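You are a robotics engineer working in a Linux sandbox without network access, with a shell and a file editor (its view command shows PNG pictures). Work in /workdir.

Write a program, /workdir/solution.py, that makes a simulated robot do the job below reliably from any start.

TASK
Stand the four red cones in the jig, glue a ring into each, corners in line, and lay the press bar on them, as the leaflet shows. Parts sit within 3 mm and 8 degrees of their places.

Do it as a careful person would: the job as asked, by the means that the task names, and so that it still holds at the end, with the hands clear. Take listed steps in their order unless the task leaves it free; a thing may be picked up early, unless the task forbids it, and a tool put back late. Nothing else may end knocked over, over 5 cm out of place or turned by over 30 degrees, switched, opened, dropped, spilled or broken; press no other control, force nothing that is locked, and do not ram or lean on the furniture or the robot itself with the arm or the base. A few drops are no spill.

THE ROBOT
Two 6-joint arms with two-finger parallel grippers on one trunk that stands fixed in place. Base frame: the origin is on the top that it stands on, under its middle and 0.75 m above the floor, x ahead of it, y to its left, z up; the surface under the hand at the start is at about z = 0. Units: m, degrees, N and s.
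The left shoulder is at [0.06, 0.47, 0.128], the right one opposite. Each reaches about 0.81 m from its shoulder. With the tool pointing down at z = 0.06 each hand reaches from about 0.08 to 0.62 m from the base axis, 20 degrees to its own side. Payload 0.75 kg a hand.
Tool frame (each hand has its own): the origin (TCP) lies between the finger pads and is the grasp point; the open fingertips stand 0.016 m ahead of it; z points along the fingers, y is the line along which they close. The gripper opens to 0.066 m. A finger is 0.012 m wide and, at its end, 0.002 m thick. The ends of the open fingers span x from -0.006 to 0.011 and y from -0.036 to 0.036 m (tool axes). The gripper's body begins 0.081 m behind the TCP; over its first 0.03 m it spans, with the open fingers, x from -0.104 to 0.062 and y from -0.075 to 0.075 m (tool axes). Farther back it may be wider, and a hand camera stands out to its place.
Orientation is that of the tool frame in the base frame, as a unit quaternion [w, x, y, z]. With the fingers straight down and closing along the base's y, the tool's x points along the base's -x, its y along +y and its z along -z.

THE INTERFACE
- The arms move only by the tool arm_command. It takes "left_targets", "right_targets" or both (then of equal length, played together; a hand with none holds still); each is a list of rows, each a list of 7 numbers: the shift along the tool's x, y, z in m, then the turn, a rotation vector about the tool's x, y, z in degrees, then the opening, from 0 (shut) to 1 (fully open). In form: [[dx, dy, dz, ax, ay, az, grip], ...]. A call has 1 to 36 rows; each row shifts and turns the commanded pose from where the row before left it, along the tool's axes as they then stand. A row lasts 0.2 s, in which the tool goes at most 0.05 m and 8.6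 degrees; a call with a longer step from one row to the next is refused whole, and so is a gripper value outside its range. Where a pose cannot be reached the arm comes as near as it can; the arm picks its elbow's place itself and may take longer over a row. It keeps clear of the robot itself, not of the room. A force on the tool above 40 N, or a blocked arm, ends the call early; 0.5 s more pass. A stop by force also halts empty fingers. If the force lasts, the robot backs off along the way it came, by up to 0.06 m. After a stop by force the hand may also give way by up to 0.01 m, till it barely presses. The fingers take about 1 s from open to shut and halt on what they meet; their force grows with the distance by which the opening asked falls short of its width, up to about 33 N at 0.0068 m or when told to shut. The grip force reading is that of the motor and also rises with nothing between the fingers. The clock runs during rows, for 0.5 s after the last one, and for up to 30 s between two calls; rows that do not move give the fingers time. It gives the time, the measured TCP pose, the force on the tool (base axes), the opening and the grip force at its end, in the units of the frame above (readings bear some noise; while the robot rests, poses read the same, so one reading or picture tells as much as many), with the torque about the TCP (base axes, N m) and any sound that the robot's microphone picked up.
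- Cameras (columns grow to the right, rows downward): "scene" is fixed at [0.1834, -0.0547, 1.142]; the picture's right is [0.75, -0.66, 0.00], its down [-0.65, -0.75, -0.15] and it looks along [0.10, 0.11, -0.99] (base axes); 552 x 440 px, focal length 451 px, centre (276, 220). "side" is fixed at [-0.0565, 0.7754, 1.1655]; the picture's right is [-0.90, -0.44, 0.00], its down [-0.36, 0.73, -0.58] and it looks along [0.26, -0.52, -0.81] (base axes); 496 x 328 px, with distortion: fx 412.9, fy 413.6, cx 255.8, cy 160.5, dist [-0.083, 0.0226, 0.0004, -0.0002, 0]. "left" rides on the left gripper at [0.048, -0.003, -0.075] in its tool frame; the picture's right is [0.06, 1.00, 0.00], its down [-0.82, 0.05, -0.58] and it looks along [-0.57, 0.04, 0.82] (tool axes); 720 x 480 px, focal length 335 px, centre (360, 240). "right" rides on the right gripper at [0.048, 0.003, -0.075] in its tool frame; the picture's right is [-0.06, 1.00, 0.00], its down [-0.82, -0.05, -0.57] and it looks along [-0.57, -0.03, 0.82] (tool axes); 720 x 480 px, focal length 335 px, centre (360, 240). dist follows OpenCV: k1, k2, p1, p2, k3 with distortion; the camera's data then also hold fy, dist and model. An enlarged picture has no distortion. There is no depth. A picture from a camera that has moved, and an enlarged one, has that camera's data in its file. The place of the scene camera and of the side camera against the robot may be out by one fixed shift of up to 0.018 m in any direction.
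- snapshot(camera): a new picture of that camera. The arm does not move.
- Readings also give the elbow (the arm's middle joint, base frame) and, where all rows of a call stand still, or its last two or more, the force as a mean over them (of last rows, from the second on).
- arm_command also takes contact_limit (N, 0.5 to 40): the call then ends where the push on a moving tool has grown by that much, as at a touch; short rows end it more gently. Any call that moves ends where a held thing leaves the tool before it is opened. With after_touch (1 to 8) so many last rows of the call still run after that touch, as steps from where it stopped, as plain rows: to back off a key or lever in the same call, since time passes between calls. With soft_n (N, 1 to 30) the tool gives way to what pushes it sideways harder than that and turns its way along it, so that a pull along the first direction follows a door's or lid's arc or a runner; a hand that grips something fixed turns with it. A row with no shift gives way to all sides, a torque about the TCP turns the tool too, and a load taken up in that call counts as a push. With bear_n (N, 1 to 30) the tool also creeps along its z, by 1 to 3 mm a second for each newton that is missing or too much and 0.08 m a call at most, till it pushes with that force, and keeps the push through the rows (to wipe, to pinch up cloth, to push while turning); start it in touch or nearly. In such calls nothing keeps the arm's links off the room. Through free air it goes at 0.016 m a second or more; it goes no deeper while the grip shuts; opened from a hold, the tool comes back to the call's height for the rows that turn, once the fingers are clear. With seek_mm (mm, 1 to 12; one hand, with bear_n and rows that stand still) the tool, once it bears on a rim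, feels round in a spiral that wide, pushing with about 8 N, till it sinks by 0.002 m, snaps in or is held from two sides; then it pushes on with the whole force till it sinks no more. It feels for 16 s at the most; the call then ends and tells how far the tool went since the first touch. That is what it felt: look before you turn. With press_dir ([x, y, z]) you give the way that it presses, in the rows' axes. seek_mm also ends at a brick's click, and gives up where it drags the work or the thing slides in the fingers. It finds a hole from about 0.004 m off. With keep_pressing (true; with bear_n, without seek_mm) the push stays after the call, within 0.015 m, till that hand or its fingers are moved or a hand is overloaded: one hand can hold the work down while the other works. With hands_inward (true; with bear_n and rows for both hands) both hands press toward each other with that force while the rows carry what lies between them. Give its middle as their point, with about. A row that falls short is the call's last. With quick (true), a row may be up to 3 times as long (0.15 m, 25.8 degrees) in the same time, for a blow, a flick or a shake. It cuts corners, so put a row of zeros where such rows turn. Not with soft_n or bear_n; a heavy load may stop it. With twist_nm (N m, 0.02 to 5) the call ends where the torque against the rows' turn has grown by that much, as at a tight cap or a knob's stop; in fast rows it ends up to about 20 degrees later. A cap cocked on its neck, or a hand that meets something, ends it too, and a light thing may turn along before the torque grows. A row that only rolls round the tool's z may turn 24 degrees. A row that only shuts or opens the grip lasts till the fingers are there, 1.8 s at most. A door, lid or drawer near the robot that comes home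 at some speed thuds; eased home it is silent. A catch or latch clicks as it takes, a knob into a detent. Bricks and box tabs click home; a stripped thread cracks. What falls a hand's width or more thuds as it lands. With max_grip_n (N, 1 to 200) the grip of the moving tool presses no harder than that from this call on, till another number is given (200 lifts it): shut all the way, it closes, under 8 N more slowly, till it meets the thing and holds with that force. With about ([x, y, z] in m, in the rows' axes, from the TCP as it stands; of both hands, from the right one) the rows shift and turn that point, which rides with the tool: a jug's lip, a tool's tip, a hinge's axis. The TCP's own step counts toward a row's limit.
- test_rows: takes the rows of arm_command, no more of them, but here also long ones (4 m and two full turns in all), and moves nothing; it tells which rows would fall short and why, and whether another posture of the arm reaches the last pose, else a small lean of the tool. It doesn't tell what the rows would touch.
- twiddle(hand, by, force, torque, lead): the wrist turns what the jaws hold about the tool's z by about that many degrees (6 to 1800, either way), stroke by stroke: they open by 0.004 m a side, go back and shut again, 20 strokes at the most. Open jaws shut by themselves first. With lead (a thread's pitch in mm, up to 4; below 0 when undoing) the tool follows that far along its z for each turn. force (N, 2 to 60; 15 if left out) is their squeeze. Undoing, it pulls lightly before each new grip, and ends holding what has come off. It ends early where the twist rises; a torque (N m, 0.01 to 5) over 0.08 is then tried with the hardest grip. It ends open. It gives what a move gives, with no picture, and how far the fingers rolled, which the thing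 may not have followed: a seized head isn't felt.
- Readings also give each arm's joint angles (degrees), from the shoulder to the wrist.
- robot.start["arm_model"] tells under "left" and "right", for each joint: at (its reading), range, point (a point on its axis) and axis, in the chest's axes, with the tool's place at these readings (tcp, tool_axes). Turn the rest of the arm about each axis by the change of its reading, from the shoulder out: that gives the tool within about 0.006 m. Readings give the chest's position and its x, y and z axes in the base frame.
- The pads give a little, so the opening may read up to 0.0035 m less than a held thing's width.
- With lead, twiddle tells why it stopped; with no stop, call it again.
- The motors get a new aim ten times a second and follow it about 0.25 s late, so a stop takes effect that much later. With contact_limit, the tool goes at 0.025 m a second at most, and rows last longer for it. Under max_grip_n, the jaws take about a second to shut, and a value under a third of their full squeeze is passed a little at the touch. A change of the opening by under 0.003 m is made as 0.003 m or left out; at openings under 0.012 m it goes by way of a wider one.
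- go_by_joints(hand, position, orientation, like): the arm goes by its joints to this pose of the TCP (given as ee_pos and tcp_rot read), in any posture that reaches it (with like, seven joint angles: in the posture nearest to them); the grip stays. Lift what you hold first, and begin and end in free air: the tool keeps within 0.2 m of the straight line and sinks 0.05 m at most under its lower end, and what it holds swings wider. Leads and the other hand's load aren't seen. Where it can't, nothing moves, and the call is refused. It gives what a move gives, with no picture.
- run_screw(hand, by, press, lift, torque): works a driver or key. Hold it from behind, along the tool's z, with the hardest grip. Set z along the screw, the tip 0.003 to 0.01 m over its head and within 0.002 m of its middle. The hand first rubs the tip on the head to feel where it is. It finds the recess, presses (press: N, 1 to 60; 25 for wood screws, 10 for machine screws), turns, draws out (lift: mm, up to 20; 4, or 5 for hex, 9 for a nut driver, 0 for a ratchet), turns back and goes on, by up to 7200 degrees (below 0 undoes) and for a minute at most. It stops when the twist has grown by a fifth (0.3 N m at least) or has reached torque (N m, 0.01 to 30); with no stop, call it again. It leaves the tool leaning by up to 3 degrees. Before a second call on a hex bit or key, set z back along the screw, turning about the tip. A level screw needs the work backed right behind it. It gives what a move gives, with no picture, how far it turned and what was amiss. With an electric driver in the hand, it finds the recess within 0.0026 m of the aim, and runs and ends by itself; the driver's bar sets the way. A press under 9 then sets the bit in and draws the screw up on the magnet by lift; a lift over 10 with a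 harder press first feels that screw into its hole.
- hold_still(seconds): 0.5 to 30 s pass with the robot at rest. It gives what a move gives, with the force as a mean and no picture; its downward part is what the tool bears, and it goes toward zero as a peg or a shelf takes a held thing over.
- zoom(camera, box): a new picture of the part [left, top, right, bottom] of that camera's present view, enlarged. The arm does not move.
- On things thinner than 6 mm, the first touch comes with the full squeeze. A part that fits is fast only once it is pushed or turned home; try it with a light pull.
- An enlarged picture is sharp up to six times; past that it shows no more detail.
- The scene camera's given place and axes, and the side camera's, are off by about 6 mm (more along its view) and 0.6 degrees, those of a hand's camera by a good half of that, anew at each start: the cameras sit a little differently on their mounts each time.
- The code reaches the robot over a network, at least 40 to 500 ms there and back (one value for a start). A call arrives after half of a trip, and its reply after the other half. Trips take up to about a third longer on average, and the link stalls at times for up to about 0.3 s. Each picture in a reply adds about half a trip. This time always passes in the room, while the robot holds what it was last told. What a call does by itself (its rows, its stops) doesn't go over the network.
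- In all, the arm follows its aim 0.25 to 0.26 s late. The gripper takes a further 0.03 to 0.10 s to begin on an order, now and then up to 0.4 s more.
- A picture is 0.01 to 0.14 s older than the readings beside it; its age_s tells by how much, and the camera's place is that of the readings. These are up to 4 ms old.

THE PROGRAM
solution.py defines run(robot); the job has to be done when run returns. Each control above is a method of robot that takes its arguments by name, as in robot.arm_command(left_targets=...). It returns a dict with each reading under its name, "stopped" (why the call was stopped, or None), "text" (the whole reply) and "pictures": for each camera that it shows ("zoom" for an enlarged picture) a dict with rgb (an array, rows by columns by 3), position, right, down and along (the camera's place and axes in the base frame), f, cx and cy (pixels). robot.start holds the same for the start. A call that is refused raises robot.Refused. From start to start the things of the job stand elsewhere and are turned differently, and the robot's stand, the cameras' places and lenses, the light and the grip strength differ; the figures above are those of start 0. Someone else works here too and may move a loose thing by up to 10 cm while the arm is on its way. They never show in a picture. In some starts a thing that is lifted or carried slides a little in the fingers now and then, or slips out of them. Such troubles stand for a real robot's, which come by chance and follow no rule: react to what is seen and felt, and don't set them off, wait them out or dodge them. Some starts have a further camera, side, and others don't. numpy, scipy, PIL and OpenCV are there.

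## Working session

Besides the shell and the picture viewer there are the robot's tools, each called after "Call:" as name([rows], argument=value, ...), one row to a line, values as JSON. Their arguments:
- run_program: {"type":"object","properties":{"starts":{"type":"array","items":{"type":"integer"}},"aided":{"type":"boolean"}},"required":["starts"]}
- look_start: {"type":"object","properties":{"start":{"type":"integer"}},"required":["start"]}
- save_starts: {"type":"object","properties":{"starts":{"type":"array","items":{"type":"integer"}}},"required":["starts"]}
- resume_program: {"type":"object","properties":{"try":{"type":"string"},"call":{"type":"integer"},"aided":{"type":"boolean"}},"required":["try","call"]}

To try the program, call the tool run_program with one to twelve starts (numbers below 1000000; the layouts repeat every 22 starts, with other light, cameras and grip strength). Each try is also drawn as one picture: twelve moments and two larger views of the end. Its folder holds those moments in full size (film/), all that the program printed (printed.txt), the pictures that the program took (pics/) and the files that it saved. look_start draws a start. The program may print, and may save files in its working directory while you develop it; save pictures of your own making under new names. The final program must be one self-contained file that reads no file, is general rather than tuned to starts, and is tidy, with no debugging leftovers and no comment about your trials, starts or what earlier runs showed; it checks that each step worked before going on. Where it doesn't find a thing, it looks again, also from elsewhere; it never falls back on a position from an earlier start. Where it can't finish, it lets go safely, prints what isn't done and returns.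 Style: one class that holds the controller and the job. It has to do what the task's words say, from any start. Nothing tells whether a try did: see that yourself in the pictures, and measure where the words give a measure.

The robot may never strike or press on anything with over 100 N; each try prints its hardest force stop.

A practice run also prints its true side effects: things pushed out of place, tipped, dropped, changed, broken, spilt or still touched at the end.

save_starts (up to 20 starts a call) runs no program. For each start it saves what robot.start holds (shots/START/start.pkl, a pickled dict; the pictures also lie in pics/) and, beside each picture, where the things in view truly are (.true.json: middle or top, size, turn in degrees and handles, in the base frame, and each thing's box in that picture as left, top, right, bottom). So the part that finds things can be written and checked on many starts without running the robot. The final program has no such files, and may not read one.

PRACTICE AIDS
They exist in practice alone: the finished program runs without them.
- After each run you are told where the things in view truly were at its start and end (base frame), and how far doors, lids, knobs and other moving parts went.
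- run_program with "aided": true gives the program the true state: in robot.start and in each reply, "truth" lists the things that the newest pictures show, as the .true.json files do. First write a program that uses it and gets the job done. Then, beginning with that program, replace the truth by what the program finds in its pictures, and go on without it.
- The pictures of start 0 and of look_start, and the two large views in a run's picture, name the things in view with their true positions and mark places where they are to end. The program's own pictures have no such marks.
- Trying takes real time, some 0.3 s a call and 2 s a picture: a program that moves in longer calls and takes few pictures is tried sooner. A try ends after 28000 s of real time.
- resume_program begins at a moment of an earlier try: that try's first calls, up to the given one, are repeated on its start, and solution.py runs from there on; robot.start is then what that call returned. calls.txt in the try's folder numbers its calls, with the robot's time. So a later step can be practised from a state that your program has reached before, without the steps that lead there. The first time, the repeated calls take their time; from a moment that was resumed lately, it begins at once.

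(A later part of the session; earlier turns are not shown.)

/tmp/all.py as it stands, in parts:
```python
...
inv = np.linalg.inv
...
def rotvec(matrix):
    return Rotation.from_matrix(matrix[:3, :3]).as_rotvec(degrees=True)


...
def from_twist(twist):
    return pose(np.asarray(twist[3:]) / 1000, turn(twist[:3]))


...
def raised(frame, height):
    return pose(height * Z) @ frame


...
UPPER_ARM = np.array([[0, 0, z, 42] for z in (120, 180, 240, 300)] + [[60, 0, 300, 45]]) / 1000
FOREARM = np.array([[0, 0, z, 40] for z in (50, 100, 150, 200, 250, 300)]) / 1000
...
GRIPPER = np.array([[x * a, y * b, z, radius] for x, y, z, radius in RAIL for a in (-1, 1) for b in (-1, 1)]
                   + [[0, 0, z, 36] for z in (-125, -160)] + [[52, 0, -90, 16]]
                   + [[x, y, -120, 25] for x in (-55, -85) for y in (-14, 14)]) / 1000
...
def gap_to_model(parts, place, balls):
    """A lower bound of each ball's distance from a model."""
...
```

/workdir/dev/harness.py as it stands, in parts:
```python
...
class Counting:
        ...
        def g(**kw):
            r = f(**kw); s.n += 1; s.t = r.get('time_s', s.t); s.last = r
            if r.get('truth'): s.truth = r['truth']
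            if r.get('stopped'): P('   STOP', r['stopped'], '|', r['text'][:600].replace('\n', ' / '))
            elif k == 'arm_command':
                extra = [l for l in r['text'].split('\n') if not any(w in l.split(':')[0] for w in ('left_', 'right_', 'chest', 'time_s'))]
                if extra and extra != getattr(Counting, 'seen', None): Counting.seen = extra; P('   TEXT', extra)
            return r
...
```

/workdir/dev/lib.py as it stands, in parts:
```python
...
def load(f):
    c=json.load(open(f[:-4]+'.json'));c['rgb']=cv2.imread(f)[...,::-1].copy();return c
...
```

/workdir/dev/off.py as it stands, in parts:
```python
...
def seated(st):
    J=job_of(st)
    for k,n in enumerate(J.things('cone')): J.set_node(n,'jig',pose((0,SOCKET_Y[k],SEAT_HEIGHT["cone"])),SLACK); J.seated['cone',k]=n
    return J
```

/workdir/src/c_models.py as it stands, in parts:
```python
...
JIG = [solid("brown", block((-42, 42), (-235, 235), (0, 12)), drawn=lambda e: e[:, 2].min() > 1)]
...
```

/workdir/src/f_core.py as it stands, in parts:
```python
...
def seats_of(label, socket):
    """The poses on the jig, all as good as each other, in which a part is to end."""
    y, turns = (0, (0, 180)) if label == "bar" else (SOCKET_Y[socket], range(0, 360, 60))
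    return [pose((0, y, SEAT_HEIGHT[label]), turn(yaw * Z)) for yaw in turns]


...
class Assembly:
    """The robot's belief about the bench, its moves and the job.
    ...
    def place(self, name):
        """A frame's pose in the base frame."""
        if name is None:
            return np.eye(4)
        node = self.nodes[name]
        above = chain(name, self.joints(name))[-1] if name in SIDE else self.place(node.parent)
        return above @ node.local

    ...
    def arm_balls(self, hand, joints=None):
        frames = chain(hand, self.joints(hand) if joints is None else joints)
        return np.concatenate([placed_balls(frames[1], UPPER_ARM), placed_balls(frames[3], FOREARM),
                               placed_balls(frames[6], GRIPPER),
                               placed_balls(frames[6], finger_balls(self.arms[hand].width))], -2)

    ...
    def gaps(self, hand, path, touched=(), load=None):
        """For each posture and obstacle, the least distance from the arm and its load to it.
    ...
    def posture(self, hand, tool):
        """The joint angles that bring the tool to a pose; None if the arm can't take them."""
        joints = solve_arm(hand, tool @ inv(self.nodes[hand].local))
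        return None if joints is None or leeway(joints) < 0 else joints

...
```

```bash
cd /workdir && cat dev/harness.py && cat lg mk.sh dev/x7.py dev/ed.py
```

```text
# ================= development harness (not part of the final program)
import time, pickle, traceback, copy, os
np.set_printoptions(precision=2, suppress=True, linewidth=200)
LOG = open('log.txt', 'w')
def P(*a):
    print(*a, file=LOG, flush=True)
def overlay(view, items, blockers=()):
    im = np.clip(255 * (view.rgb[..., ::-1] * 0.8) ** 0.8, 0, 255).astype(np.uint8).copy()
    for parts, rel, bl, col in items:
        e = visible_edges(view, parts, rel, bl, 3)
        for u in project(view, carry(rel, e.points)): cv2.circle(im, (int(u[0]), int(u[1])), 0, col, -1)
    return im
class Counting:
    def __init__(s, robot):
        s.robot = robot; s.start = robot.start; s.Refused = robot.Refused; s.n = 0; s.t = robot.start.get('time_s', 0); s.truth = robot.start.get('truth'); s.last = robot.start
    def __getattr__(s, k):
        f = getattr(s.robot, k)
        def g(**kw):
            r = f(**kw); s.n += 1; s.t = r.get('time_s', s.t); s.last = r
            if r.get('truth'): s.truth = r['truth']
            if r.get('stopped'): P('   STOP', r['stopped'], '|', r['text'][:600].replace('\n', ' / '))
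            elif k == 'arm_command':
                extra = [l for l in r['text'].split('\n') if not any(w in l.split(':')[0] for w in ('left_', 'right_', 'chest', 'time_s'))]
                if extra and extra != getattr(Counting, 'seen', None): Counting.seen = extra; P('   TEXT', extra)
            return r
        return g
CEN = {'cone': (0, 0, -.0495), 'ring': (0, 0, .008), 'bottle': (0, 0, .054), 'bar': (0, 0, .024)}
class Dev(Assembly):
    def __init__(s, robot):
        s.robot = robot
        if 'scene' in robot.start.get('pictures', {}) and robot.start.get('time_s', 1) < .5: super().__init__(robot)
    def tag(s): return f'[{s.robot.n} {s.robot.t:.0f}s]'
    def absorb(s, camera, name, fit, wanted=True):
        before = s.seen_from(camera, name); odd = s.weigh(camera, name, fit)[2]
        ok = super().absorb(camera, name, fit, wanted)
        msg = ''
        k = name.split()[0]
        if s.robot.truth and k in CEN:
            c = carry(s.place(name), CEN[k]); T = [t for t in s.robot.truth if k in t['name']]
            if T:
                b = min(T, key=lambda t: norm(c - t['centre'])); msg = f"truth err {(c - b['centre']) * 1e3} yaw {b['yaw']} tilt {b['tilt']}"
        P(s.tag(), ' fit', camera[:5], name, f'sh {fit.share:.2f} n {fit.count} odd {odd:.0f} d', to_twist(inv(before) @ s.seen_from(camera, name)).round(1), 'local', to_twist(s.nodes[name].local).round(1) if s.nodes[name].parent else '', msg, '' if ok else 'REFUSED')
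        return ok
    def observe(s, view, name, wanted=False):
        r = super().observe(view, name, wanted)
        if r is False: P(s.tag(), ' MISS', view.camera, name)
        view.drawn = getattr(view, 'drawn', []) + [(kind_of(name).parts, s.seen_from(view.camera, name), s.blockers(view, name), (0, 255, 0) if r else (0, 0, 255))]
        cv2.imwrite(f'o{view.n:03d}_{view.source}.jpg', overlay(view, view.drawn))
        return r
    def view_of(s, camera, picture):
        v = super().view_of(camera, picture); v.n = s.robot.n
        if camera in SIDE: P(s.tag(), ' creep', to_twist(inv(s.arms[camera].tool) @ camera_pose(picture) @ inv(CAMERA_MOUNT[camera])))
        return v
    def match_spot(s, camera, sort, spot):
        f = super().match_spot(camera, sort, spot); P(s.tag(), ' spot', sort.colour, spot[:2] * 1e3, f'{f.share:.2f} {f.count}'); return f
    def play(s, hand, path, speed=1.0):
        a = s.arms[hand]; lean = a.lean.copy(); q0 = s.joints(hand)
        super().play(hand, path, speed)
        e = s.joints(hand) - path[-1]; T = chain(hand, path[-1])[-1]
        P(s.tag(), hand[0], 'q', s.joints(hand).round(0), 'dq', (path[-1] - q0).round(1), 'e', e.round(2), 'flip', ((a.lean - lean) / 2).astype(int), 'mm', ((chain(hand, s.joints(hand))[-1] - T)[:3, 3] * 1e3).round(1), f'w {a.width * 1e3:.1f}')
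    def set_grip(s, hand, opening, **kw):
        n = s.robot.n; super().set_grip(hand, opening, **kw)
        if n != s.robot.n: P(s.tag(), 'grip', hand, opening, kw, s.arms[hand].width, s.robot.last[hand + '_finger_force'])
    def route(s, hand, goal):
        t = time.process_time(); p = super().route(hand, goal)
        P(s.tag(), ' route', len(p), f'gap {s.gaps(hand, p, load=s.load_of(hand)).min() * 1e3:.0f} cpu {time.process_time() - t:.1f}'); return p
    def best_dabs(s, hand, socket, grasp):
        c, d = super().best_dabs(hand, socket, grasp); B = d[min(d)]; P(s.tag(), f' dabs {hand[0]} s{socket} c{c:.0f} {list(d)} az{heading(B[:,2]):.0f} t{angle_between(B[:3,2],-Z):.0f} h{heading((B@grasp)[:,2]):.0f}'); return c, d
    def best_grasp(s, label, onward):
        t = time.process_time(); h, n, g = super().best_grasp(label, onward); T = s.place(n) @ g
        P(s.tag(), ' grasp', h, n, s.place(n)[:3, 3] * 1e3, f'head {heading(-T[:,0] if T[2,2] < -.99 else T[:,2]):.0f} slant {angle_between(T[:3,2],-Z):.0f} cpu {time.process_time() - t:.1f}'); return h, n, g
    def dots_on(s, k):
        d = super().dots_on(k); P(s.tag(), ' dots', k, d); return d
    def hole_misses(s):
        m = super().hole_misses(); t = (m * 1e3).round(1).tolist()
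        if t != getattr(Dev, 'hm', None): Dev.hm = t; P(s.tag(), ' HOLES', t)
        return m
    def glide(s, hand, *tools, **kw):
        super().glide(hand, *tools, **kw); L = s.arms[hand].load
        if L and 'jig' in s.nodes:
            F = s.seen_from('jig', L) @ (NOZZLE if L == 'bottle' else np.eye(4)); k = 0 if L == 'bar' else SOCKET_Y[np.argmin(abs(SOCKET_Y - F[1, 3]))]
            P(s.tag(), ' AT', L, (F[:3, 3] - [0, k, SEAT_HEIGHT.get(label_of(L), .1165)]) * 1e3, 'rot', rotvec(F), f'miss {s.miss(hand, tools[-1]):.1f} F', s.robot.last.get(hand + '_wrist_force'))
    def checkpoint(s, label):
        pickle.dump({k: v for k, v in s.__dict__.items() if k != 'robot'}, open(f'cp_{label}.pkl', 'wb')); P(s.tag(), 'CHECKPOINT', label, 'call', s.robot.n)
        P('   offsets', {h: a.offsets for h, a in s.arms.items()})
    def restore(s, path):
        s.__dict__.update(pickle.load(open(path, 'rb')))
        st = path.split('_start')[1].split('/')[0]
        s.robot.start = {**s.robot.start, 'pictures': {c: {**__import__('json').load(open(f'{os.path.dirname(path)}/pics/000_{c}.json')), 'rgb': cv2.imread(f'{os.path.dirname(path)}/pics/000_{c}.png')} for c in ('scene', 'left', 'right')}} if not hasattr(s, 'lenses') else s.robot.start
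        if not hasattr(s, 'lenses'): s.lenses = {c: lens_of(p) for c, p in s.robot.start['pictures'].items()}
        for a in s.arms.values(): a.shunned = getattr(a, 'shunned', [])
        if 'left_ee_pos' in s.robot.start: s.take_readings(s.robot.start)
for _n in [n for n in ('prepare', 'pick', 'stand_cone', 'glue_cone', 'glue_cones', 'seat_ring', 'lay_bar', 'recover', 'put_back', 'fetch') if hasattr(Assembly, n)]:
    def _wrap(_n=_n):
        def f(s, *a, **k):
            P(s.tag(), '==', _n, [x for x in a if isinstance(x, (str, int))])
            try: r = getattr(Assembly, _n)(s, *a, **k)
            except RuntimeError as e: P(s.tag(), '!! TROUBLE in', _n, e); raise
            if _n not in ('pick', 'put_back', 'fetch') or a[0] == 'bar': s.checkpoint(f'{s.robot.n:03d}_{_n}')
            return r
        setattr(Dev, _n, f)
    _wrap()
def run(robot):
    job = Dev(Counting(robot))
    try: main(job)
    except Exception: P(traceback.format_exc()); print(traceback.format_exc()[-400:])
    P(job.tag(), 'END cpu', time.process_time())
def main(job): job.work()
#!/bin/bash
# lg run [width]
grep -v -e creep -e TEXT /workdir/runs/$1/log.txt | sed -e 's/  */ /g' -e 's/\[ /[/g' -e 's/ \]/]/g' | cut -c1-${2:-170}
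#!/bin/bash
# mk.sh final | mk.sh [experiment.py]
cd /workdir
if [ "$1" = final ]; then cat src/*.py > solution.py; else cat src/*.py dev/harness.py $1 > solution.py; fi
python3 -c "import ast;ast.parse(open('solution.py').read())"
def main(job):
    job.restore('/workdir/runs/022_start4/cp_055_seat_ring.pkl'); job.glued = True
    while job.left_to_do(): job.left_to_do()[0][1]()
    job.park(*SIDE); job.snapshot('scene'); P(job.robot.truth)
def sub(f,a,b,n=1):
    f=f if '/' in f else [x for x in __import__('glob').glob('/workdir/src/*.py') if x.split('/')[-1][0]==f][0]
    s=open(f).read(); assert s.count(a)>=1,(f,a); open(f,'w').write(s.replace(a,b) if n==0 else s.replace(a,b,n))
def cut(f,a,b,new):
    """replace from the start of a up to (not including) b"""
    f=f if '/' in f else [x for x in __import__('glob').glob('/workdir/src/*.py') if x.split('/')[-1][0]==f][0]
    s=open(f).read(); i=s.index(a); j=s.index(b,i+len(a)) if b else len(s); open(f,'w').write(s[:i]+new+s[j:])
```

```bash
cd /workdir && for s in 0 3 6 7 12 15; do echo "=== $s"; ./lg 024_start$s 200 | grep -E "==|TROUBLE|STOP|END|dots" | grep -v -E "== (pick|fetch)" | cut -c1-150 | awk '{printf "%s | ", $0} END {print ""}'; done; grep -h TEXT runs/024_start0/log.txt | cut -c1-400 | tail -5
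```

```text
=== 0
[0 0s] == prepare [] | [30 35s] == stand_cone [0] | [61 76s] == stand_cone [1] | [85 113s] == stand_cone [2] | [109 149s] == stand_cone [3] | [130 183s] == glue_cones [] | [132 192s] dots 0 [] | [133 192s] dots 1 [] | [134 192s] dots 2 [] | [135 192s] dots 3 [] | [148 213s] == glue_cone ['right', 3] | [168 248s] == glue_cone ['right', 2] | [187 274s] == glue_cone ['right', 1] | [207 296s] == glue_cone ['right', 0] | [230 329s] dots 0 [120, 300] | [231 329s] dots 1 [90, 270] | [232 329s] dots 2 [90, 270] | [233 329s] dots 3 [90, 270] | [233 329s] == put_back ['right'] | [244 352s] !! TROUBLE in put_back the right arm was stopped: out of reach | [244 352s] !! TROUBLE in glue_cones the right arm was stopped: out of reach | [244 352s] == recover [] | [247 362s] == seat_ring [3] | [273 396s] == seat_ring [2] | [298 430s] == seat_ring [1] | [330 471s] == seat_ring [0] | [358 507s] == lay_bar [] | [413 571s] END cpu 82.310872948 | 
=== 3
[0 0s] == prepare [] | [29 33s] == stand_cone [0] | [57 67s] == stand_cone [1] | [84 108s] == stand_cone [2] | [108 138s] == stand_cone [3] | [133 171s] == glue_cones [] | [135 180s] dots 0 [] | [136 180s] dots 1 [] | [137 180s] dots 2 [] | [138 180s] dots 3 [] | [162 218s] == glue_cone ['right', 3] | [186 251s] == glue_cone ['right', 2] | [203 270s] == glue_cone ['right', 1] | [219 287s] == glue_cone ['right', 0] | [237 314s] dots 0 [120, 300] | [238 314s] dots 1 [90, 270] | [239 314s] dots 2 [90, 270] | [240 314s] dots 3 [90, 270] | [240 314s] == put_back ['right'] | [252 335s] == seat_ring [3] | [283 368s] == seat_ring [2] | [309 398s] == seat_ring [1] | [348 445s] !! TROUBLE in seat_ring the ring 3 is not where it should be | [348 445s] == recover [] | [350 452s] == seat_ring [1] | [396 482s] !! TROUBLE in pick the left arm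 can't reach there | [396 482s] !! TROUBLE in fetch the left arm can't reach there | [396 482s] !! TROUBLE in seat_ring the left arm can't reach there | [396 482s] == recover [] | [397 484s] == seat_ring [1] | [446 516s] !! TROUBLE in pick the left arm can't reach there | [446 516s] !! TROUBLE in fetch the left arm can't reach there | [446 516s] !! TROUBLE in seat_ring the left arm can't reach there | [446 516s] == recover [] | [447 518s] == seat_ring [1] | [494 549s] !! TROUBLE in pick the left arm can't reach there | [494 549s] !! TROUBLE in fetch the left arm can't reach there | [494 549s] !! TROUBLE in seat_ring the left arm can't reach there | [494 549s] == recover [] | [495 551s] == seat_ring [1] | [545 584s] !! TROUBLE in pick the left arm can't reach there | [545 584s] !! TROUBLE in fetch the left arm can't reach there | [545 584s] !! TROUBLE in seat_ring the left arm can't reach there | [545 584s] END cpu 111.820841105 | 
=== 6
[0 0s] == prepare [] | [30 35s] == stand_cone [0] | [55 68s] == stand_cone [1] | [82 109s] == stand_cone [2] | [111 153s] == stand_cone [3] | [134 186s] == glue_cones [] | [136 196s] dots 0 [] | [137 196s] dots 1 [] | [138 196s] dots 2 [] | [139 196s] dots 3 [] | [146 208s] !! TROUBLE in pick the right arm can't reach there | [146 208s] !! TROUBLE in glue_cones the right arm can't reach there | [146 208s] == recover [] | [148 216s] == glue_cones [] | [149 216s] dots 0 [] | [150 216s] dots 1 [] | [151 216s] dots 2 [] | [152 216s] dots 3 [] | [169 240s] == glue_cone ['right', 3] | [190 278s] == glue_cone ['right', 2] | [213 304s] == glue_cone ['right', 1] | [235 329s] == glue_cone ['right', 0] | [258 364s] dots 0 [120, 300] | [259 364s] dots 1 [90, 270] | [260 364s] dots 2 [90, 270] | [261 364s] dots 3 [60, 240] | [261 364s] == put_back ['right']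 | [275 382s] == seat_ring [3] | [299 409s] == seat_ring [2] | [324 447s] == seat_ring [1] | [348 476s] == seat_ring [0] | [373 511s] !! TROUBLE in seat_ring the ring 3 doesn't sit right | [373 511s] == recover [] | [375 520s] == seat_ring [0] | [435 563s] !! TROUBLE in pick the left arm can't reach there | [435 563s] !! TROUBLE in fetch the left arm can't reach there | [435 563s] !! TROUBLE in seat_ring the left arm can't reach there | [435 563s] == recover [] | [436 564s] == seat_ring [0] | [512 635s] !! TROUBLE in seat_ring the ring 3 is not where it should be | [512 635s] == recover [] | [514 643s] == seat_ring [0] | [558 676s] !! TROUBLE in pick the left arm can't reach there | [558 676s] !! TROUBLE in fetch the left arm can't reach there | [558 676s] !! TROUBLE in seat_ring the left arm can't reach there | [558 676s] END cpu 136.588711353 | 
=== 7
[0 0s] == prepare [] | [30 35s] == stand_cone [0] | [54 68s] == stand_cone [1] | [81 104s] == stand_cone [2] | [106 139s] == stand_cone [3] | [127 178s] == glue_cones [] | [130 190s] dots 0 [] | [131 190s] dots 1 [] | [132 190s] dots 2 [] | [133 190s] dots 3 [] | [150 213s] == glue_cone ['right', 3] | [181 263s] == glue_cone ['right', 2] | [203 293s] == glue_cone ['right', 1] | [220 313s] == glue_cone ['right', 0] | [240 344s] dots 0 [120, 300] | [241 344s] dots 1 [90, 270] | [242 344s] dots 2 [90, 270] | [243 344s] dots 3 [90, 270] | [243 344s] == put_back ['right'] | [256 364s] !! TROUBLE in put_back the right arm was stopped: out of reach | [256 364s] !! TROUBLE in glue_cones the right arm was stopped: out of reach | [256 364s] == recover [] | [259 374s] == seat_ring [3] | [294 414s] == seat_ring [2] | [324 452s] == seat_ring [1] | [354 492s] !! TROUBLE in seat_ring the ring 4 is not where it should be | [354 492s] ==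 recover [] | [356 500s] == seat_ring [1] | [381 528s] !! TROUBLE in pick the left arm can't reach there | [381 528s] !! TROUBLE in fetch the left arm can't reach there | [381 528s] !! TROUBLE in seat_ring the left arm can't reach there | [381 528s] == recover [] | [382 529s] == seat_ring [1] | [407 557s] !! TROUBLE in pick the left arm can't reach there | [407 557s] !! TROUBLE in fetch the left arm can't reach there | [407 557s] !! TROUBLE in seat_ring the left arm can't reach there | [407 557s] == recover [] | [408 558s] == seat_ring [1] | [434 586s] !! TROUBLE in pick the left arm can't reach there | [434 586s] !! TROUBLE in fetch the left arm can't reach there | [434 586s] !! TROUBLE in seat_ring the left arm can't reach there | [435 588s] END cpu 97.551930288 | 
=== 12
[0 0s] == prepare [] | [36 39s] == stand_cone [0] | [61 72s] == stand_cone [1] | [86 110s] == stand_cone [2] | [111 157s] == stand_cone [3] |  STOP stopped in row 5 (left hand): the force on the tool passed its limit at 49 N (the readings are from after the stop); the commanded pose is now t | [132 191s] !! TROUBLE in stand_cone the left arm was stopped: stopped in row 5 (left hand): the force on the tool passed its limit at 49 N (the readin | [132 191s] == recover [] | [134 194s] == put_back ['left'] | [144 215s] == stand_cone [3] | [167 250s] == glue_cones [] | [170 262s] dots 0 [] | [171 262s] dots 1 [] | [172 262s] dots 2 [] | [173 262s] dots 3 [] | [194 288s] == glue_cone ['right', 3] | [218 329s] == glue_cone ['right', 2] | [234 351s] == glue_cone ['right', 1] | [252 371s] == glue_cone ['right', 0] | [276 403s] dots 0 [120, 300] | [277 403s] dots 1 [90, 270] | [278 403s] dots 2 [90, 270] | [279 403s] dots 3 [90, 270] | [279 403s] == put_back ['right'] | [289 420s] == seat_ring [3] | [317 454s] ==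 seat_ring [2] | [342 484s] == seat_ring [1] | [362 512s] == seat_ring [0] | [384 540s] == lay_bar [] | [418 583s] END cpu 115.055602545 | 
=== 15
[0 0s] == prepare [] | [29 33s] == stand_cone [0] | [55 63s] == stand_cone [1] | [82 96s] == stand_cone [2] | [105 131s] == stand_cone [3] | [130 162s] == glue_cones [] | [132 172s] dots 0 [] | [133 172s] dots 1 [] | [134 172s] dots 2 [] | [135 172s] dots 3 [] | [149 192s] == glue_cone ['right', 3] | [181 242s] == glue_cone ['right', 2] | [198 261s] == glue_cone ['right', 1] | [222 287s] == glue_cone ['right', 0] | [240 315s] dots 0 [120, 300] | [241 315s] dots 1 [90, 270] | [242 315s] dots 2 [90, 270] | [243 315s] dots 3 [90, 270] | [243 315s] == put_back ['right'] | [253 332s] == seat_ring [3] | [283 370s] == seat_ring [2] | [307 402s] == seat_ring [1] | [316 414s] !! TROUBLE in pick the ring 2 is not where it should be | [316 414s] !! TROUBLE in fetch the ring 2 is not where it should be | [316 414s] !! TROUBLE in seat_ring the ring 2 is not where it should be | [316 414s] == recover [] | [319 422s] == seat_ring [1] | [341 450s] == seat_ring [0] | [364 487s] !! TROUBLE in seat_ring the ring 3 is not where it should be | [364 487s] == recover [] | [366 493s] == seat_ring [0] | [388 518s] !! TROUBLE in pick the left arm can't reach there | [388 518s] !! TROUBLE in fetch the left arm can't reach there | [388 518s] !! TROUBLE in seat_ring the left arm can't reach there | [388 518s] == recover [] | [389 520s] == seat_ring [0] | [410 544s] !! TROUBLE in pick the left arm can't reach there | [410 544s] !! TROUBLE in fetch the left arm can't reach there | [410 544s] !! TROUBLE in seat_ring the left arm can't reach there | [410 544s] == recover [] | [411 546s] == seat_ring [0] | [432 570s] !! TROUBLE in pick the left arm can't reach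 there | [432 570s] !! TROUBLE in fetch the left arm can't reach there | [432 570s] !! TROUBLE in seat_ring the left arm can't reach there | [432 570s] END cpu 93.126967846 | 
   TEXT ["left joints allow a turn about the tool's z of: [170.0, -170.0]"]
   TEXT ["right joints allow a turn about the tool's z of: [200.0, -140.0]"]
   TEXT ["right joints allow a turn about the tool's z of: [210.0, -130.0]"]
   TEXT ["right joints allow a turn about the tool's z of: [200.0, -140.0]"]
   TEXT ["right joints allow a turn about the tool's z of: [170.0, -170.0]"]
```

```bash
cd /workdir && ./lg 024_start0 230 | awk '/== put_back/,/== seat_ring/' | head -50; grep "out of reach" runs/024_start0/log.txt | cut -c1-700; ./lg 024_start7 230 | awk '/== put_back/,/== seat_ring/' | tail -14;  grep "out of reach" runs/024_start7/log.txt | cut -c1-700
```

```text
[233 329s] == put_back ['right']
[233 329s] route 80 gap 27 cpu 0.0
[234 338s] r q [4. -0. 148. 102. 53. -146.] dq [3.3 22.3 66.9 102. -58.6 -147.6] e [0.19 -0.39 -0.39 -0.58 -0.73 0.73] flip [1 0 1 1 -1 -1] mm [1.5 -0. 1.1] w 20.5
[235 338s] fit right jig sh 0.77 n 202 odd 1 d [0.2 0.1 0.2 -1.2 -1.3 0.7] local 
[235 338s] MISS right camera cone 4
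[235 338s] fit right bottle sh 0.80 n 136 odd 19 d [0.1 -1.3 2.7 1.2 0.4 1.7] local [-7. -115.8 6.1 41.8 0.9 20.3] truth err [-0.05 -0.52 2.26] yaw -115.0 tilt 1 
[236 338s] fit scene jig sh 0.95 n 108 odd 0 d [-0. -0. -0. -0. -0. 0.] local 
[236 338s] fit scene cone 4 sh 0.89 n 62 odd 2 d [0. 0. 0. 0.1 -0. 0.] local [-0. -0.3 -60.3 -0.2 -150.9 116.6] truth err [1.65 -2.29 -1.11] yaw 30.0 tilt 1 
[236 338s] fit scene bottle sh 0.70 n 40 odd 1 d [0.1 0. 0.1 -0.4 -0.9 0.2] local [-6.9 -115.8 6.1 41.8 0.9 20.3] truth err [0.68 -1.1 3.42] yaw -115.0 tilt 1 
[237 342s] r q [5. 6. 151. 111. 53. -157.] dq [1.1 6.3 2.5 9.5 0.5 -10.7] e [-0.15 -0.01 -0.11 -0.17 -0.14 0.06] flip [0 0 0 0 1 0] mm [0.8 -0.8 -0.1] w 20.5
[237 342s] AT bottle [72.46 -112.73 3.73] rot [-0.22 0.1 69.05] miss 1.3 F [1.5, -0.4, 3.2]
[238 342s] fit right jig sh 0.72 n 149 odd 0 d [-0.1 -0. -0. 0.1 0.3 -0.2] local 
[238 342s] fit right bottle sh 0.75 n 125 odd 2 d [-0.1 -0.4 0.2 0.2 -0.2 0.1] local [-7.2 -116.2 6.1 41.5 0.7 20.5] truth err [0.42 -1.28 2.74] yaw -118.0 tilt 0 
[239 342s] fit scene jig sh 0.96 n 111 odd 0 d [0. -0. -0. -0. -0. 0.] local 
[239 342s] fit scene cone 4 sh 0.89 n 64 odd 2 d [0. 0. 0. 0.1 -0. -0.] local [-0. -0.3 -60.3 -0.2 -151. 116.6] truth err [1.68 -2.22 -1.11] yaw 30.0 tilt 1 
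[239 342s] fit scene bottle sh 0.67 n 37 odd 0 d [0. 0.1 0. 0.2 -0.3 0.] local [-7.2 -116.1 6.1 41.5 0.7 20.6] truth err [1.77 -1.15 2.76] yaw -118.0 tilt 0 
[240 347s] r q [6. 9. 151. 115. 55. -161.] dq [0.5 3. 0.3 2.8 0.8 -3.7] e [0.16 -0.12 0.01 0.92 0.77 -0.51] flip [0 0 0 0 0 0] mm [1.7 1.4 3.7] w 20.5
[240 347s] AT bottle [72.55 -111.42 -5.45] rot [0.16 -1.06 68.86] miss 5.0 F [0.8, -2.3, 8.0]
[241 348s] r q [6. 9. 151. 114. 55. -161.] dq [-0.1 0.1 -0. -0.9 -0.8 0.5] e [-0. -0.23 -0.03 0.33 0.62 -0.23] flip [-1 0 0 -1 -1 1] mm [1.1 0.9 3.5] w 20.5
[241 348s] AT bottle [72.16 -111.69 -5.64] rot [0.04 -0.84 69.08] miss 4.4 F [0.2, 2.2, 10.1]
[242 349s] r q [5. 9. 151. 114. 54. -161.] dq [0. 0.2 0. -0.3 -0.6 0.2] e [-0.09 -0.1 -0.02 0.18 0.57 -0.27] flip [0 0 0 0 0 0] mm [0.8 0.5 2.5] w 20.6
[242 349s] AT bottle [71.97 -111.94 -6.64] rot [-0.01 -0.67 69.15] miss 3.1 F [-1.3, 2.8, 16.1]
[243 350s] r q [5. 9. 151. 114. 54. -161.] dq [0.1 0.1 0. -0.2 -0.6 0.3] e [-0.02 -0.07 -0.22 -0.28 -0.01 -0.04] flip [1 0 0 0 0 0] mm [0.9 0.3 0.9] w 20.8
[243 350s] AT bottle [72.28 -111.54 -8.24] rot [-0.38 -0.16 69.36] miss 1.6 F [-0.4, 1.2, 13.7]
[244 352s] !! TROUBLE in put_back the right arm was stopped: out of reach
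[244 352s] !! TROUBLE in glue_cones the right arm was stopped: out of reach
[244 352s] == recover []
[246 356s] r q [-12. 9. 145. 80. 66. -153.] dq [-16. -1.9 -7.5 -34.4 12.1 12.1] e [-1.17 2.11 2.08 1.41 -0.14 -4.63] flip [0 0 0 0 0 0] mm [-8.1 -3. -13.] w 65.9
[246 356s] route 85 gap 28 cpu 0.0
[247 362s] r q [0. -28. 86. -1. 109. 4.] dq [11.7 -31.1 -63.2 -80.3 46.3 153.2] e [0.19 -5.78 4.15 -0.74 -2.61 4.12] flip [1 0 0 0 0 0] mm [-19.8 -1.7 2.7] w 65.9
[247 362s] CHECKPOINT 247_recover call 247
 offsets {'left': array([0.92, 0.03, -0.23, -1.91, 0.59, -1.08]), 'right': array([-0.24, -0.17, 0.11, 0.45, -0.29, 0.86])}
[247 362s] == seat_ring [3]
   TEXT ["right hand out of reach, approached as far as the arm can: row 1 (row 1: the arm can't take that pose from this posture; short by 0.0 m and 3.0 degrees)", "right joints allow a turn about the tool's z of: [330.0, -10.0]"]
[244 352s] !! TROUBLE in put_back the right arm was stopped: out of reach
[244 352s] !! TROUBLE in glue_cones the right arm was stopped: out of reach
[253 360s] AT bottle [234.27 -37.29 -6.3] rot [0.07 -0.41 -29.42] miss 3.9 F [-6.3, -2.4, 9.0]
[254 361s] r q [36. 15. 129. -151. 23. 161.] dq [-0.1 0.2 0.3 -0.3 0. 0.4] e [-0.19 0.02 -0.17 -2. 0.45 1.47] flip [0 0 1 0 0 0] mm [2.1 1.6 2.8] w 30.5
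[254 361s] AT bottle [234.53 -37.45 -6.44] rot [0.38 -0.74 -28.98] miss 4.6 F [-0.7, 0.9, 11.1]
[255 362s] r q [37. 15. 129. -148. 23. 158.] dq [0.2 -0. 0.2 2. -0.4 -1.5] e [0.17 -0.13 -0.2 0.9 0.05 -0.64] flip [1 0 0 1 0 -1] mm [0.7 0.8 2.] w 30.5
[255 362s] AT bottle [233.72 -37.97 -7.31] rot [0.01 -0.27 -29.68] miss 2.5 F [2.1, 0.9, 8.7]
[256 364s] !! TROUBLE in put_back the right arm was stopped: out of reach
[256 364s] !! TROUBLE in glue_cones the right arm was stopped: out of reach
[256 364s] == recover []
[258 367s] r q [39. 6. 140. -146. 25. 159.] dq [2.3 -11.3 8.3 9.3 -1.6 -8.] e [-0. 2.46 2.81 -7.01 4.79 7.95] flip [0 0 0 0 0 0] mm [-6.1 -7.1 -18.8] w 65.9
[258 367s] route 87 gap 21 cpu 0.1
[259 374s] r q [-3. -30. 88. 9. 104. -11.] dq [-38.8 -28. -58.1 146.1 86.6 -158.6] e [-3.44 -7.58 5.63 8.62 -8.48 -10.69] flip [-1 0 -1 0 1 0] mm [-8.9 15.8 8.8] w 65.9
[259 374s] CHECKPOINT 259_recover call 259
 offsets {'left': array([0.21, -0.07, -0.29, -0.71, -0.13, -4.39]), 'right': array([-0.76, -0.87, 0.69, 1.62, -0.16, -0.97])}
[259 374s] == seat_ring [3]
   TEXT ["right hand out of reach, approached as far as the arm can: row 1 (row 1: the arm can't take that pose from this posture; short by 0.0 m and 3.0 degrees)", "right joints allow a turn about the tool's z of: [10.0, -330.0]"]
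[256 364s] !! TROUBLE in put_back the right arm was stopped: out of reach
[256 364s] !! TROUBLE in glue_cones the right arm was stopped: out of reach
```

```bash
cd /workdir && ./lg 024_start12 260 | awk '/^\[12[3-9] |^\[13[0-4] /' | head -50; grep STOP runs/024_start12/log.txt | cut -c1-900
```

```text
[123 172s] l q [-37. 16. 110. -0. 55. -32.] dq [-0.2 3.2 2.1 0.4 -5.2 -0.4] e [0.04 -0.34 0.02 0.04 0.18 0.01] flip [0 0 0 1 0 -1] mm [0.1 0.4 2.2] w 65.9
[124 173s] l q [-37. 16. 110. -0. 55. -32.] dq [-0. 0.3 -0. -0. -0.2 0.] e [0.02 -0.05 0.23 0.02 -0.29 0.] flip [0 0 0 0 0 0] mm [-0.2 0.4 -0.7] w 65.9
[125 173s] fit left cone 3 sh 0.88 n 349 odd 1 d [-0.1 0.1 -0. -0.7 0. 0.] local truth err [2.81 2.52 -0.36] yaw 84.0 tilt 71 
[126 175s] grip left 0 {'max_grip_n': 15} 0.0543 15.2
[127 177s] l q [-38. 13. 108. 0. 60. -32.] dq [0. -3.1 -2.1 -0. 5.2 0.] e [0.03 0.13 0.19 -0.09 0.22 -0.02] flip [0 -1 -1 0 1 0] mm [-1.7 1.2 -1.7] w 54.3
[127 177s] AT cone 3 [163.73 164.27 -55.91] rot [3.85 71.87 -5.04] miss 3.2 F [-0.2, -0.1, -4.6]
[128 177s] fit left cone 3 sh 0.92 n 299 odd 2 d [-0.4 -1.6 -0.2 -0.9 0.9 -0.5] local [0.1 -110.4 -0.8 -34.9 0.6 -9.7] truth err [2.78 2.32 -0.69] yaw 84.0 tilt 72 
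[128 177s] route 95 gap -7 cpu 0.3
[130 188s] l q [-41. 10. 116. -81. 68. 123.] dq [-3.8 -2. 9. -80.5 7.6 156.6] e [0.09 -0.78 -0.8 -0.41 0.16 -0.83] flip [1 1 1 -1 -1 1] mm [2.9 -2.3 10.6] w 54.3
[131 188s] fit left jig sh 0.78 n 62 odd 1 d [-0.2 0.1 0.1 -0.1 -0.7 1.7] local 
[131 188s] fit left cone 1 sh 0.82 n 49 odd 0 d [0.1 0.1 -0. -0.1 0.2 -0.1] local [0.1 -0. -120.1 -0.1 -50.1 116.6] truth err [3.59 -0.26 0.09] yaw -30.0 tilt 0 
[131 188s] fit left cone 2 sh 0.69 n 61 odd 1 d [0.1 0. -0.2 0.3 0.1 -0.1] local [0. -0.1 -120.1 -0. 49.9 116.5] truth err [2.9 -0.32 0.12] yaw -30.0 tilt 0 
[131 188s] fit left cone 3 sh 0.87 n 285 odd 1 d [0.1 0.3 -0.4 0.2 -0.1 0.1] local [0.6 -110.1 -1. -35.1 0.5 -9.6] truth err [1.33 -1.38 0.56] yaw -30.0 tilt 1 
[131 188s] fit left cone 4 sh 0.85 n 28 odd 0 d [0. -0.1 -0. -0.1 0. 0.3] local [0. -0.1 -60. -0.1 -150.2 116.7] truth err [4.3 -0.41 0.1] yaw 30.0 tilt 0 
[131 188s] fit left cone 3 sh 0.88 n 286 odd 0 d [0. 0. -0.1 0.1 -0. 0.] local [0.7 -110.1 -1. -35.1 0.5 -9.5] truth err [1.27 -1.51 0.62] yaw -30.0 tilt 1 
[132 191s] !! TROUBLE in stand_cone the left arm was stopped: stopped in row 5 (left hand): the force on the tool passed its limit at 49 N (the readings are from after the stop); the commanded pose is now the measured one
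[132 191s] == recover []
[134 194s] l q [-41. 6. 114. -81. 70. 117.] dq [-0. -5.3 -4. 3.4 1.2 -9.8] e [0.06 0.28 0.42 0.03 -0.34 0.51] flip [0 0 0 0 0 0] mm [0.6 0.6 -4.7] w 54.1
[134 194s] AT cone 3 [3.85 0.92 133.51] rot [-1.96 -2.89 -118.91] miss 5.0 F [0.4, 0.2, -3.8]
[134 194s] == put_back ['left']
[134 194s] route 98 gap 24 cpu 0.3
   STOP stopped in row 5 (left hand): the force on the tool passed its limit at 49 N (the readings are from after the stop); the commanded pose is now the measured one | time_s: 190.8 / left_ee_pos: [0.2464, 0.0681, 0.1739] / left_tcp_rot: [0.35, 0.688, 0.399, -0.494] / left_wrist_force: [-1.9, 0.8, 1.4] / left_moment: [0.09, 0.02, -0.02] / left_gripper_width: 0.0541 / left_finger_force: 14.7 / left_joint angles: [40.4, 10.6, 0.0, 117.5, 87.0, 68.2, -130.6] / left_elbow: [0.146, 0.396, 0.4119] / right_ee_pos: [0.2816, -0.4726, 0.3842] / right_tcp_rot: [0.069, 0.009, 0.998, -0.002] / right_wrist_force: [0.9, 0.7, -0.6] / right_moment: [0.01, 0.01, -0.02] / right_gripper_width: 0.0659 / right_finger_force: 0.1 / right_joint angles: [-0.4, -23.1, 0.0, 82.0, -0.3, 113.2, 0.4] / right_elbow: [-0.
```

```bash
cd /workdir && cat dev/off.py dev/lib.py | head -120; ls runs/024_start12 | head -80 | tr '\n' ' '; ./lg 024_start12 260 | awk '/^\[11[1-9] /' | head -30;  ./lg 024_start12 200 | awk '/^\[14[4-9] |^\[15[0-9] |^\[16[0-7] /' | grep -E "grasp|route| q |AT"
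```

```text
exec(open('/workdir/dev/lib.py').read())
import time
def truth_of(st):
    T={}
    for f in glob.glob(f'shots/{st}/pics/*true.json'):
        for t in json.load(open(f))['things']: T[(t['name'],*t['centre'])]=t
    return list(T.values())
def job_of(st):
    S=pickle.load(open(f'shots/{st}/start.pkl','rb'));J=Assembly(Record(start=S));n={}
    T=truth_of(st);c=np.array([t['centre'] for t in T if 'cone' in t['name']])
    J.set_on_bench('jig',pose((c[:,0].min()+.013,c[:,1].min()-.308,0)),1)
    for t in T:
        k=[k for k in KINDS if k in t['name']]
        if not k: continue
        k=k[0];name=J.missing(k)[0]
        if k=='cone':
            R=turn((t['yaw']-90)*Z)@CONE_LYING[:3,:3];F=pose(t['centre']+R[:,2]*.0495,R)
        else: F=pose([*t['centre'][:2],0],turn((t['yaw']-(0 if k=='bottle' else 90))*Z))
        J.set_on_bench(name,F,1)
    for h in SIDE: J.arms[h].reading=PARKED.copy()
    return J
def seated(st):
    J=job_of(st)
    for k,n in enumerate(J.things('cone')): J.set_node(n,'jig',pose((0,SOCKET_Y[k],SEAT_HEIGHT["cone"])),SLACK); J.seated['cone',k]=n
    return J
import glob,json,pickle,os,sys
_src=''.join(open(f).read() for f in sorted(glob.glob('/workdir/src/*.py')));open('/tmp/all.py','w').write(_src);exec(compile(_src,'/tmp/all.py','exec'))
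np.set_printoptions(precision=2, suppress=True, linewidth=170)
def load(f):
    c=json.load(open(f[:-4]+'.json'));c['rgb']=cv2.imread(f)[...,::-1].copy();return c
def overlay(view,items,sc=1,blockers=()):
    im=np.clip(255*(view.rgb[...,::-1]*0.8)**0.8,0,255).astype(np.uint8);im=cv2.resize(im,None,fx=sc,fy=sc,interpolation=cv2.INTER_CUBIC)
    for parts,rel in items:
        e=visible_edges(view,parts,rel,blockers,3)
        for u in project(view,carry(rel,e.points)): cv2.circle(im,(int(u[0]*sc),int(u[1]*sc)),0,(0,255,0),-1)
    return im
def grid(ims,cols,out='/workdir/v/a.png'):
    H=max(i.shape[0] for i in ims);W=max(i.shape[1] for i in ims);M=np.zeros((-(-len(ims)//cols)*H,cols*W,3),np.uint8)
    for k,i in enumerate(ims): M[k//cols*H:k//cols*H+i.shape[0],k%cols*W:k%cols*W+i.shape[1]]=i
    cv2.imwrite(out,M)
calls.txt cp_036_prepare.pkl cp_061_stand_cone.pkl cp_086_stand_cone.pkl cp_111_stand_cone.pkl cp_144_recover.pkl cp_167_stand_cone.pkl cp_218_glue_cone.pkl cp_234_glue_cone.pkl cp_252_glue_cone.pkl cp_273_glue_cone.pkl cp_289_glue_cones.pkl cp_317_seat_ring.pkl cp_342_seat_ring.pkl cp_362_seat_ring.pkl cp_384_seat_ring.pkl cp_396_pick.pkl cp_400_fetch.pkl cp_417_lay_bar.pkl film film.png log.txt o021_scene.jpg o022_scene.jpg o023_scene.jpg o024_scene.jpg o025_scene.jpg o028_left.jpg o030_left.jpg o033_right.jpg o035_right.jpg o037_scene.jpg o038_scene.jpg o039_scene.jpg o040_scene.jpg o041_scene.jpg o043_left.jpg o045_left.jpg o048_left.jpg o051_left.jpg o053_left.jpg o056_left.jpg o061_left.jpg o062_scene.jpg o063_scene.jpg o064_scene.jpg o065_scene.jpg o066_scene.jpg o067_scene.jpg o068_scene.jpg o070_left.jpg o072_left.jpg o074_left.jpg o077_left.jpg o080_left.jpg o082_left.jpg o086_left.jpg o087_scene.jpg o088_scene.jpg o089_scene.jpg o090_scene.jpg o091_scene.jpg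 o092_scene.jpg o095_left.jpg o097_left.jpg o099_left.jpg o102_left.jpg o105_left.jpg o107_left.jpg o111_left.jpg o112_scene.jpg o113_scene.jpg o114_scene.jpg o115_scene.jpg o116_scene.jpg o117_scene.jpg o119_left.jpg o122_left.jpg o125_left.jpg o128_left.jpg [111 157s] fit left jig sh 0.71 n 158 odd 2 d [0. -0.3 -0.2 1.1 1.2 -0.3] local 
[111 157s] fit left cone 1 sh 0.90 n 27 odd 0 d [0. -0. -0. 0.1 -0.1 0.1] local [0. -0. -120. -0.1 -50.1 116.6] truth err [3.36 -0.11 0.09] yaw -30.0 tilt 0 
[111 157s] fit left cone 2 sh 0.92 n 135 odd 1 d [0. -1.1 2.5 0.5 -0.8 0.3] local [-1.2 -0.7 -117.6 -0.8 50. 116.8] truth err [1.4 -0.87 0.47] yaw -30.0 tilt 0 
[111 157s] CHECKPOINT 111_stand_cone call 111
[111 157s] == stand_cone [3]
[111 157s] == fetch ['cone', 3]
[111 157s] == pick ['cone']
[112 157s] fit scene jig sh 0.85 n 146 odd 0 d [-0. 0. 0. -0.1 -0. 0.] local 
[113 157s] fit scene cone 3 sh 0.89 n 104 odd 0 d [0.1 -0. -0. 0.2 1. 0.5] local truth err [2.69 2.88 -0.35] yaw 84.0 tilt 71 
[113 157s] fit scene bar sh 0.85 n 88 odd 0 d [-0. -0. 0.1 -0.2 0.2 -0.] local truth err [4.03 1.38 0.05] yaw -91.0 tilt 0 
[113 157s] MISS scene camera ring 1
[114 157s] fit scene ring 1 sh 1.00 n 71 odd 0 d [0. 0. 0. -0. 0. -0.] local truth err [6.7 -0.27 0.05] yaw 120.0 tilt 0 
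[114 157s] MISS scene camera ring 2
[115 157s] fit scene ring 2 sh 1.00 n 73 odd 0 d [0. 0. 0. -0. 0. 0.] local truth err [5.02 -1.77 0.03] yaw -175.0 tilt 0 
[115 157s] MISS scene camera ring 3
[116 157s] fit scene ring 3 sh 0.98 n 84 odd 0 d [0. 0. -0. 0. -0. -0.1] local truth err [7.42 -1.06 -0.01] yaw 170.0 tilt 0 
[116 157s] fit scene bottle sh 0.57 n 23 odd 0 d [0. -0. -0.4 -0.1 -0.1 -0.] local truth err [6.28 0.61 -0.] yaw -106.0 tilt 0 
[116 157s] MISS scene camera ring 4
[117 157s] fit scene ring 4 sh 1.00 n 61 odd 0 d [0. 0. -0. -0. 0. -0.] local truth err [7.12 0.44 0.01] yaw 38.0 tilt 0 
[117 157s] grasp left cone 3 [399.32 234.02 33.61] head -6 slant 0 cpu 0.2
[117 157s] route 79 gap 9 cpu 0.1
[118 167s] l q [-37. 9. 103. -0. 68. -30.] dq [9.5 -20.9 17. 60.9 -5.7 -142.3] e [-0.11 -0.1 -0.41 -0.25 0.37 0.78] flip [0 -1 1 0 -1 0] mm [-0.1 -1.8 2.7] w 65.9
[119 167s] fit left cone 3 sh 0.86 n 184 odd 3 d [-0.6 0.2 0.4 2. -0.5 -1.3] local truth err [2.7 2.67 -0.39] yaw 84.0 tilt 71 
[144 215s] l q [1. -23. 83. -1. 111. 0.] dq [37.4 -33.9 -22.5 0.1 46.1 31.7] e [0.92 -0.84 0.75 -0.88 -0.65 0.23] flip [0 0 0 1 0 0] mm [-2.1 0.8 -0.1] w 65.9
[149 215s] grasp left cone 3 [400.19 233.49 31.83] head -6 slant 1 cpu 0.3
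[149 215s] route 30 gap 29 cpu 0.0
[150 220s] l q [-38. 10. 101. 1. 69. -32.] dq [-38.3 32.5 19.7 0.8 -42.7 -32.] e [-0.67 0.78 -0.98 0.71 0.54 -0.14] flip [-1 1 1 0 -1 -1] mm [1.1 -3.6 -0.5] w 65.9
[152 223s] l q [-38. 14. 106. -0. 61. -32.] dq [0.7 3. 4.9 -0.7 -8. 0.] e [-0.2 0.17 -0.32 -0.07 0.23 -0.07] flip [1 0 0 -1 0 0] mm [-0.2 -1.8 0.3] w 65.9
[154 225s] l q [-37. 16. 109. -0. 55. -31.] dq [0.3 2.8 2.8 -0.1 -5.9 0.3] e [0.04 -0.11 0.02 0.08 -0.12 0.24] flip [0 0 0 0 0 1] mm [0.7 0.1 0.6] w 65.9
[157 228s] l q [-37. 13. 107. -0. 61. -31.] dq [0. -3.1 -2.1 0. 5.2 -0.] e [0.09 0.15 0.43 0.06 0.19 0.09] flip [0 -1 -1 0 1 0] mm [-2.3 2.7 -2.9] w 55.7
[157 228s] AT cone 3 [164.04 165.24 -58.77] rot [4.44 72.5 -4.75] miss 5.1 F [-0.6, -0.6, -3.6]
[158 228s] route 85 gap 15 cpu 0.4
[160 240s] l q [-92. 19. 105. 72. 82. -123.] dq [-55.3 5.3 -2.5 71.4 20.9 -91.1] e [-0.05 0.29 -0.16 0.47 0.24 -0.91] flip [-1 1 1 1 -1 0] mm [0.3 -1.1 0.4] w 55.5
[162 243s] l q [-92. 25. 107. 73. 80. -130.] dq [-0.2 5.4 1.9 1.1 -1.8 -7.3] e [0.16 0.17 0.1 0.03 0. 0.49] flip [0 0 0 0 0 -1] mm [1.1 0.9 -1.5] w 55.5
[162 243s] AT cone 3 [1.12 0.4 28.58] rot [0.69 -0.04 -0.03] miss 2.4 F [1.0, 0.2, 1.2]
[164 247s] l q [-93. 28. 107. 73. 79. -134.] dq [-0.2 3. 0.5 0.3 -1. -4.2] e [0.21 -0.01 -0.31 0.01 0.1 0.26] flip [0 0 0 0 0 0] mm [1.5 -0.6 1.4] w 55.5
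[164 247s] AT cone 3 [1.41 -0.62 6.42] rot [-0.07 -0.05 0.19] miss 2.3 F [0.1, -1.2, 1.3]
[166 250s] l q [-100. 17. 120. 79. 73. -136.] dq [-7.8 -10. 13.2 5.6 -5.6 -1.9] e [0.12 -0.16 0.14 -0.14 -0.04 0.03] flip [0 -1 0 0 0 0] mm [0.8 1.1 0.] w 65.9
[167 250s] route 105 gap 16 cpu 0.6
```

```bash
cd /workdir && cat > /tmp/t1.py <<'E'
exec(open('/workdir/dev/off.py').read())
def cp(path):
    J=Assembly.__new__(Assembly); J.__dict__.update(pickle.load(open(path,'rb'))); return J
J=cp('runs/024_start12/cp_111_stand_cone.pkl')
held=from_twist([0.7,-110.1,-1.,-35.1,0.5,-9.5])
J.arms['left'].width=0.0543
grasp=inv(held)
print(J.place('jig')[:3,3], J.seated)
for seat in seats_of('cone',3):
    tools=[raised(J.place('jig')@seat,h)@grasp for h in np.linspace(.075,.005,8)]
    path=[J.posture('left',t) for t in tools]
    if any(p is None for p in path): print(None); continue
    print(rotvec(seat), path[0].round(), (J.gaps('left',path,['jig',*J.seated.values()],('cone 3',held)).min(1)*1e3).round(), (J.gaps('left',path,[],('cone 3',held)).min(1)*1e3).round())
    b=J.arm_balls('left',np.array(path)); g=gap_to_model(JIG,J.place('jig'),b)
    print('   ', (g.min(1)*1e3).round(), g.argmin(1), len(UPPER_ARM)+len(FOREARM), len(GRIPPER))
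E
python3 /tmp/t1.py; ls runs/024_start12/film | head -20
```

```text
[ 0.24 -0.08  0.  ] {('cone', 0): 'cone 4', ('cone', 1): 'cone 1', ('cone', 2): 'cone 2'}
[0. 0. 0.] [ -92.   19.  104.   71.   82. -122.] [13. 13. 13. 13. 13. 13. 13. 13.] [ 13.  13.   7.  -3. -13. -23. -22. -23.]
    [22. 23. 23. 23. 23. 23. 18.  8.] [36 36 36 36 36 36 55 55] 11 23
None
None
[  0.   0. 180.] [-47.  43.  62. -55. 120. 124.] [48. 38. 33. 29. 27. 28. 31. 22.] [ 22.  17.   7.  -3. -13. -23. -22. -23.]
    [22. 22. 22. 22. 22. 22. 18.  8.] [50 50 50 50 50 50 55 55] 11 23
[  -0.   -0. -120.] [-41.  11. 117. -81.  68. 125.] [29. 25. 21. 18. 15. 15. 15. 15.] [ -7. -10. -10. -10. -13. -23. -22. -23.]
    [ -7. -10. -10. -10. -10. -10. -10. -10.] [60 60 60 60 60 60 60 60] 11 23
None
00_0s.png
01_15s.png
02_51s.png
03_83s.png
04_122s.png
05_159s.png
06_227s.png
07_278s.png
08_402s.png
09_479s.png
10_546s.png
11_583s.png
```

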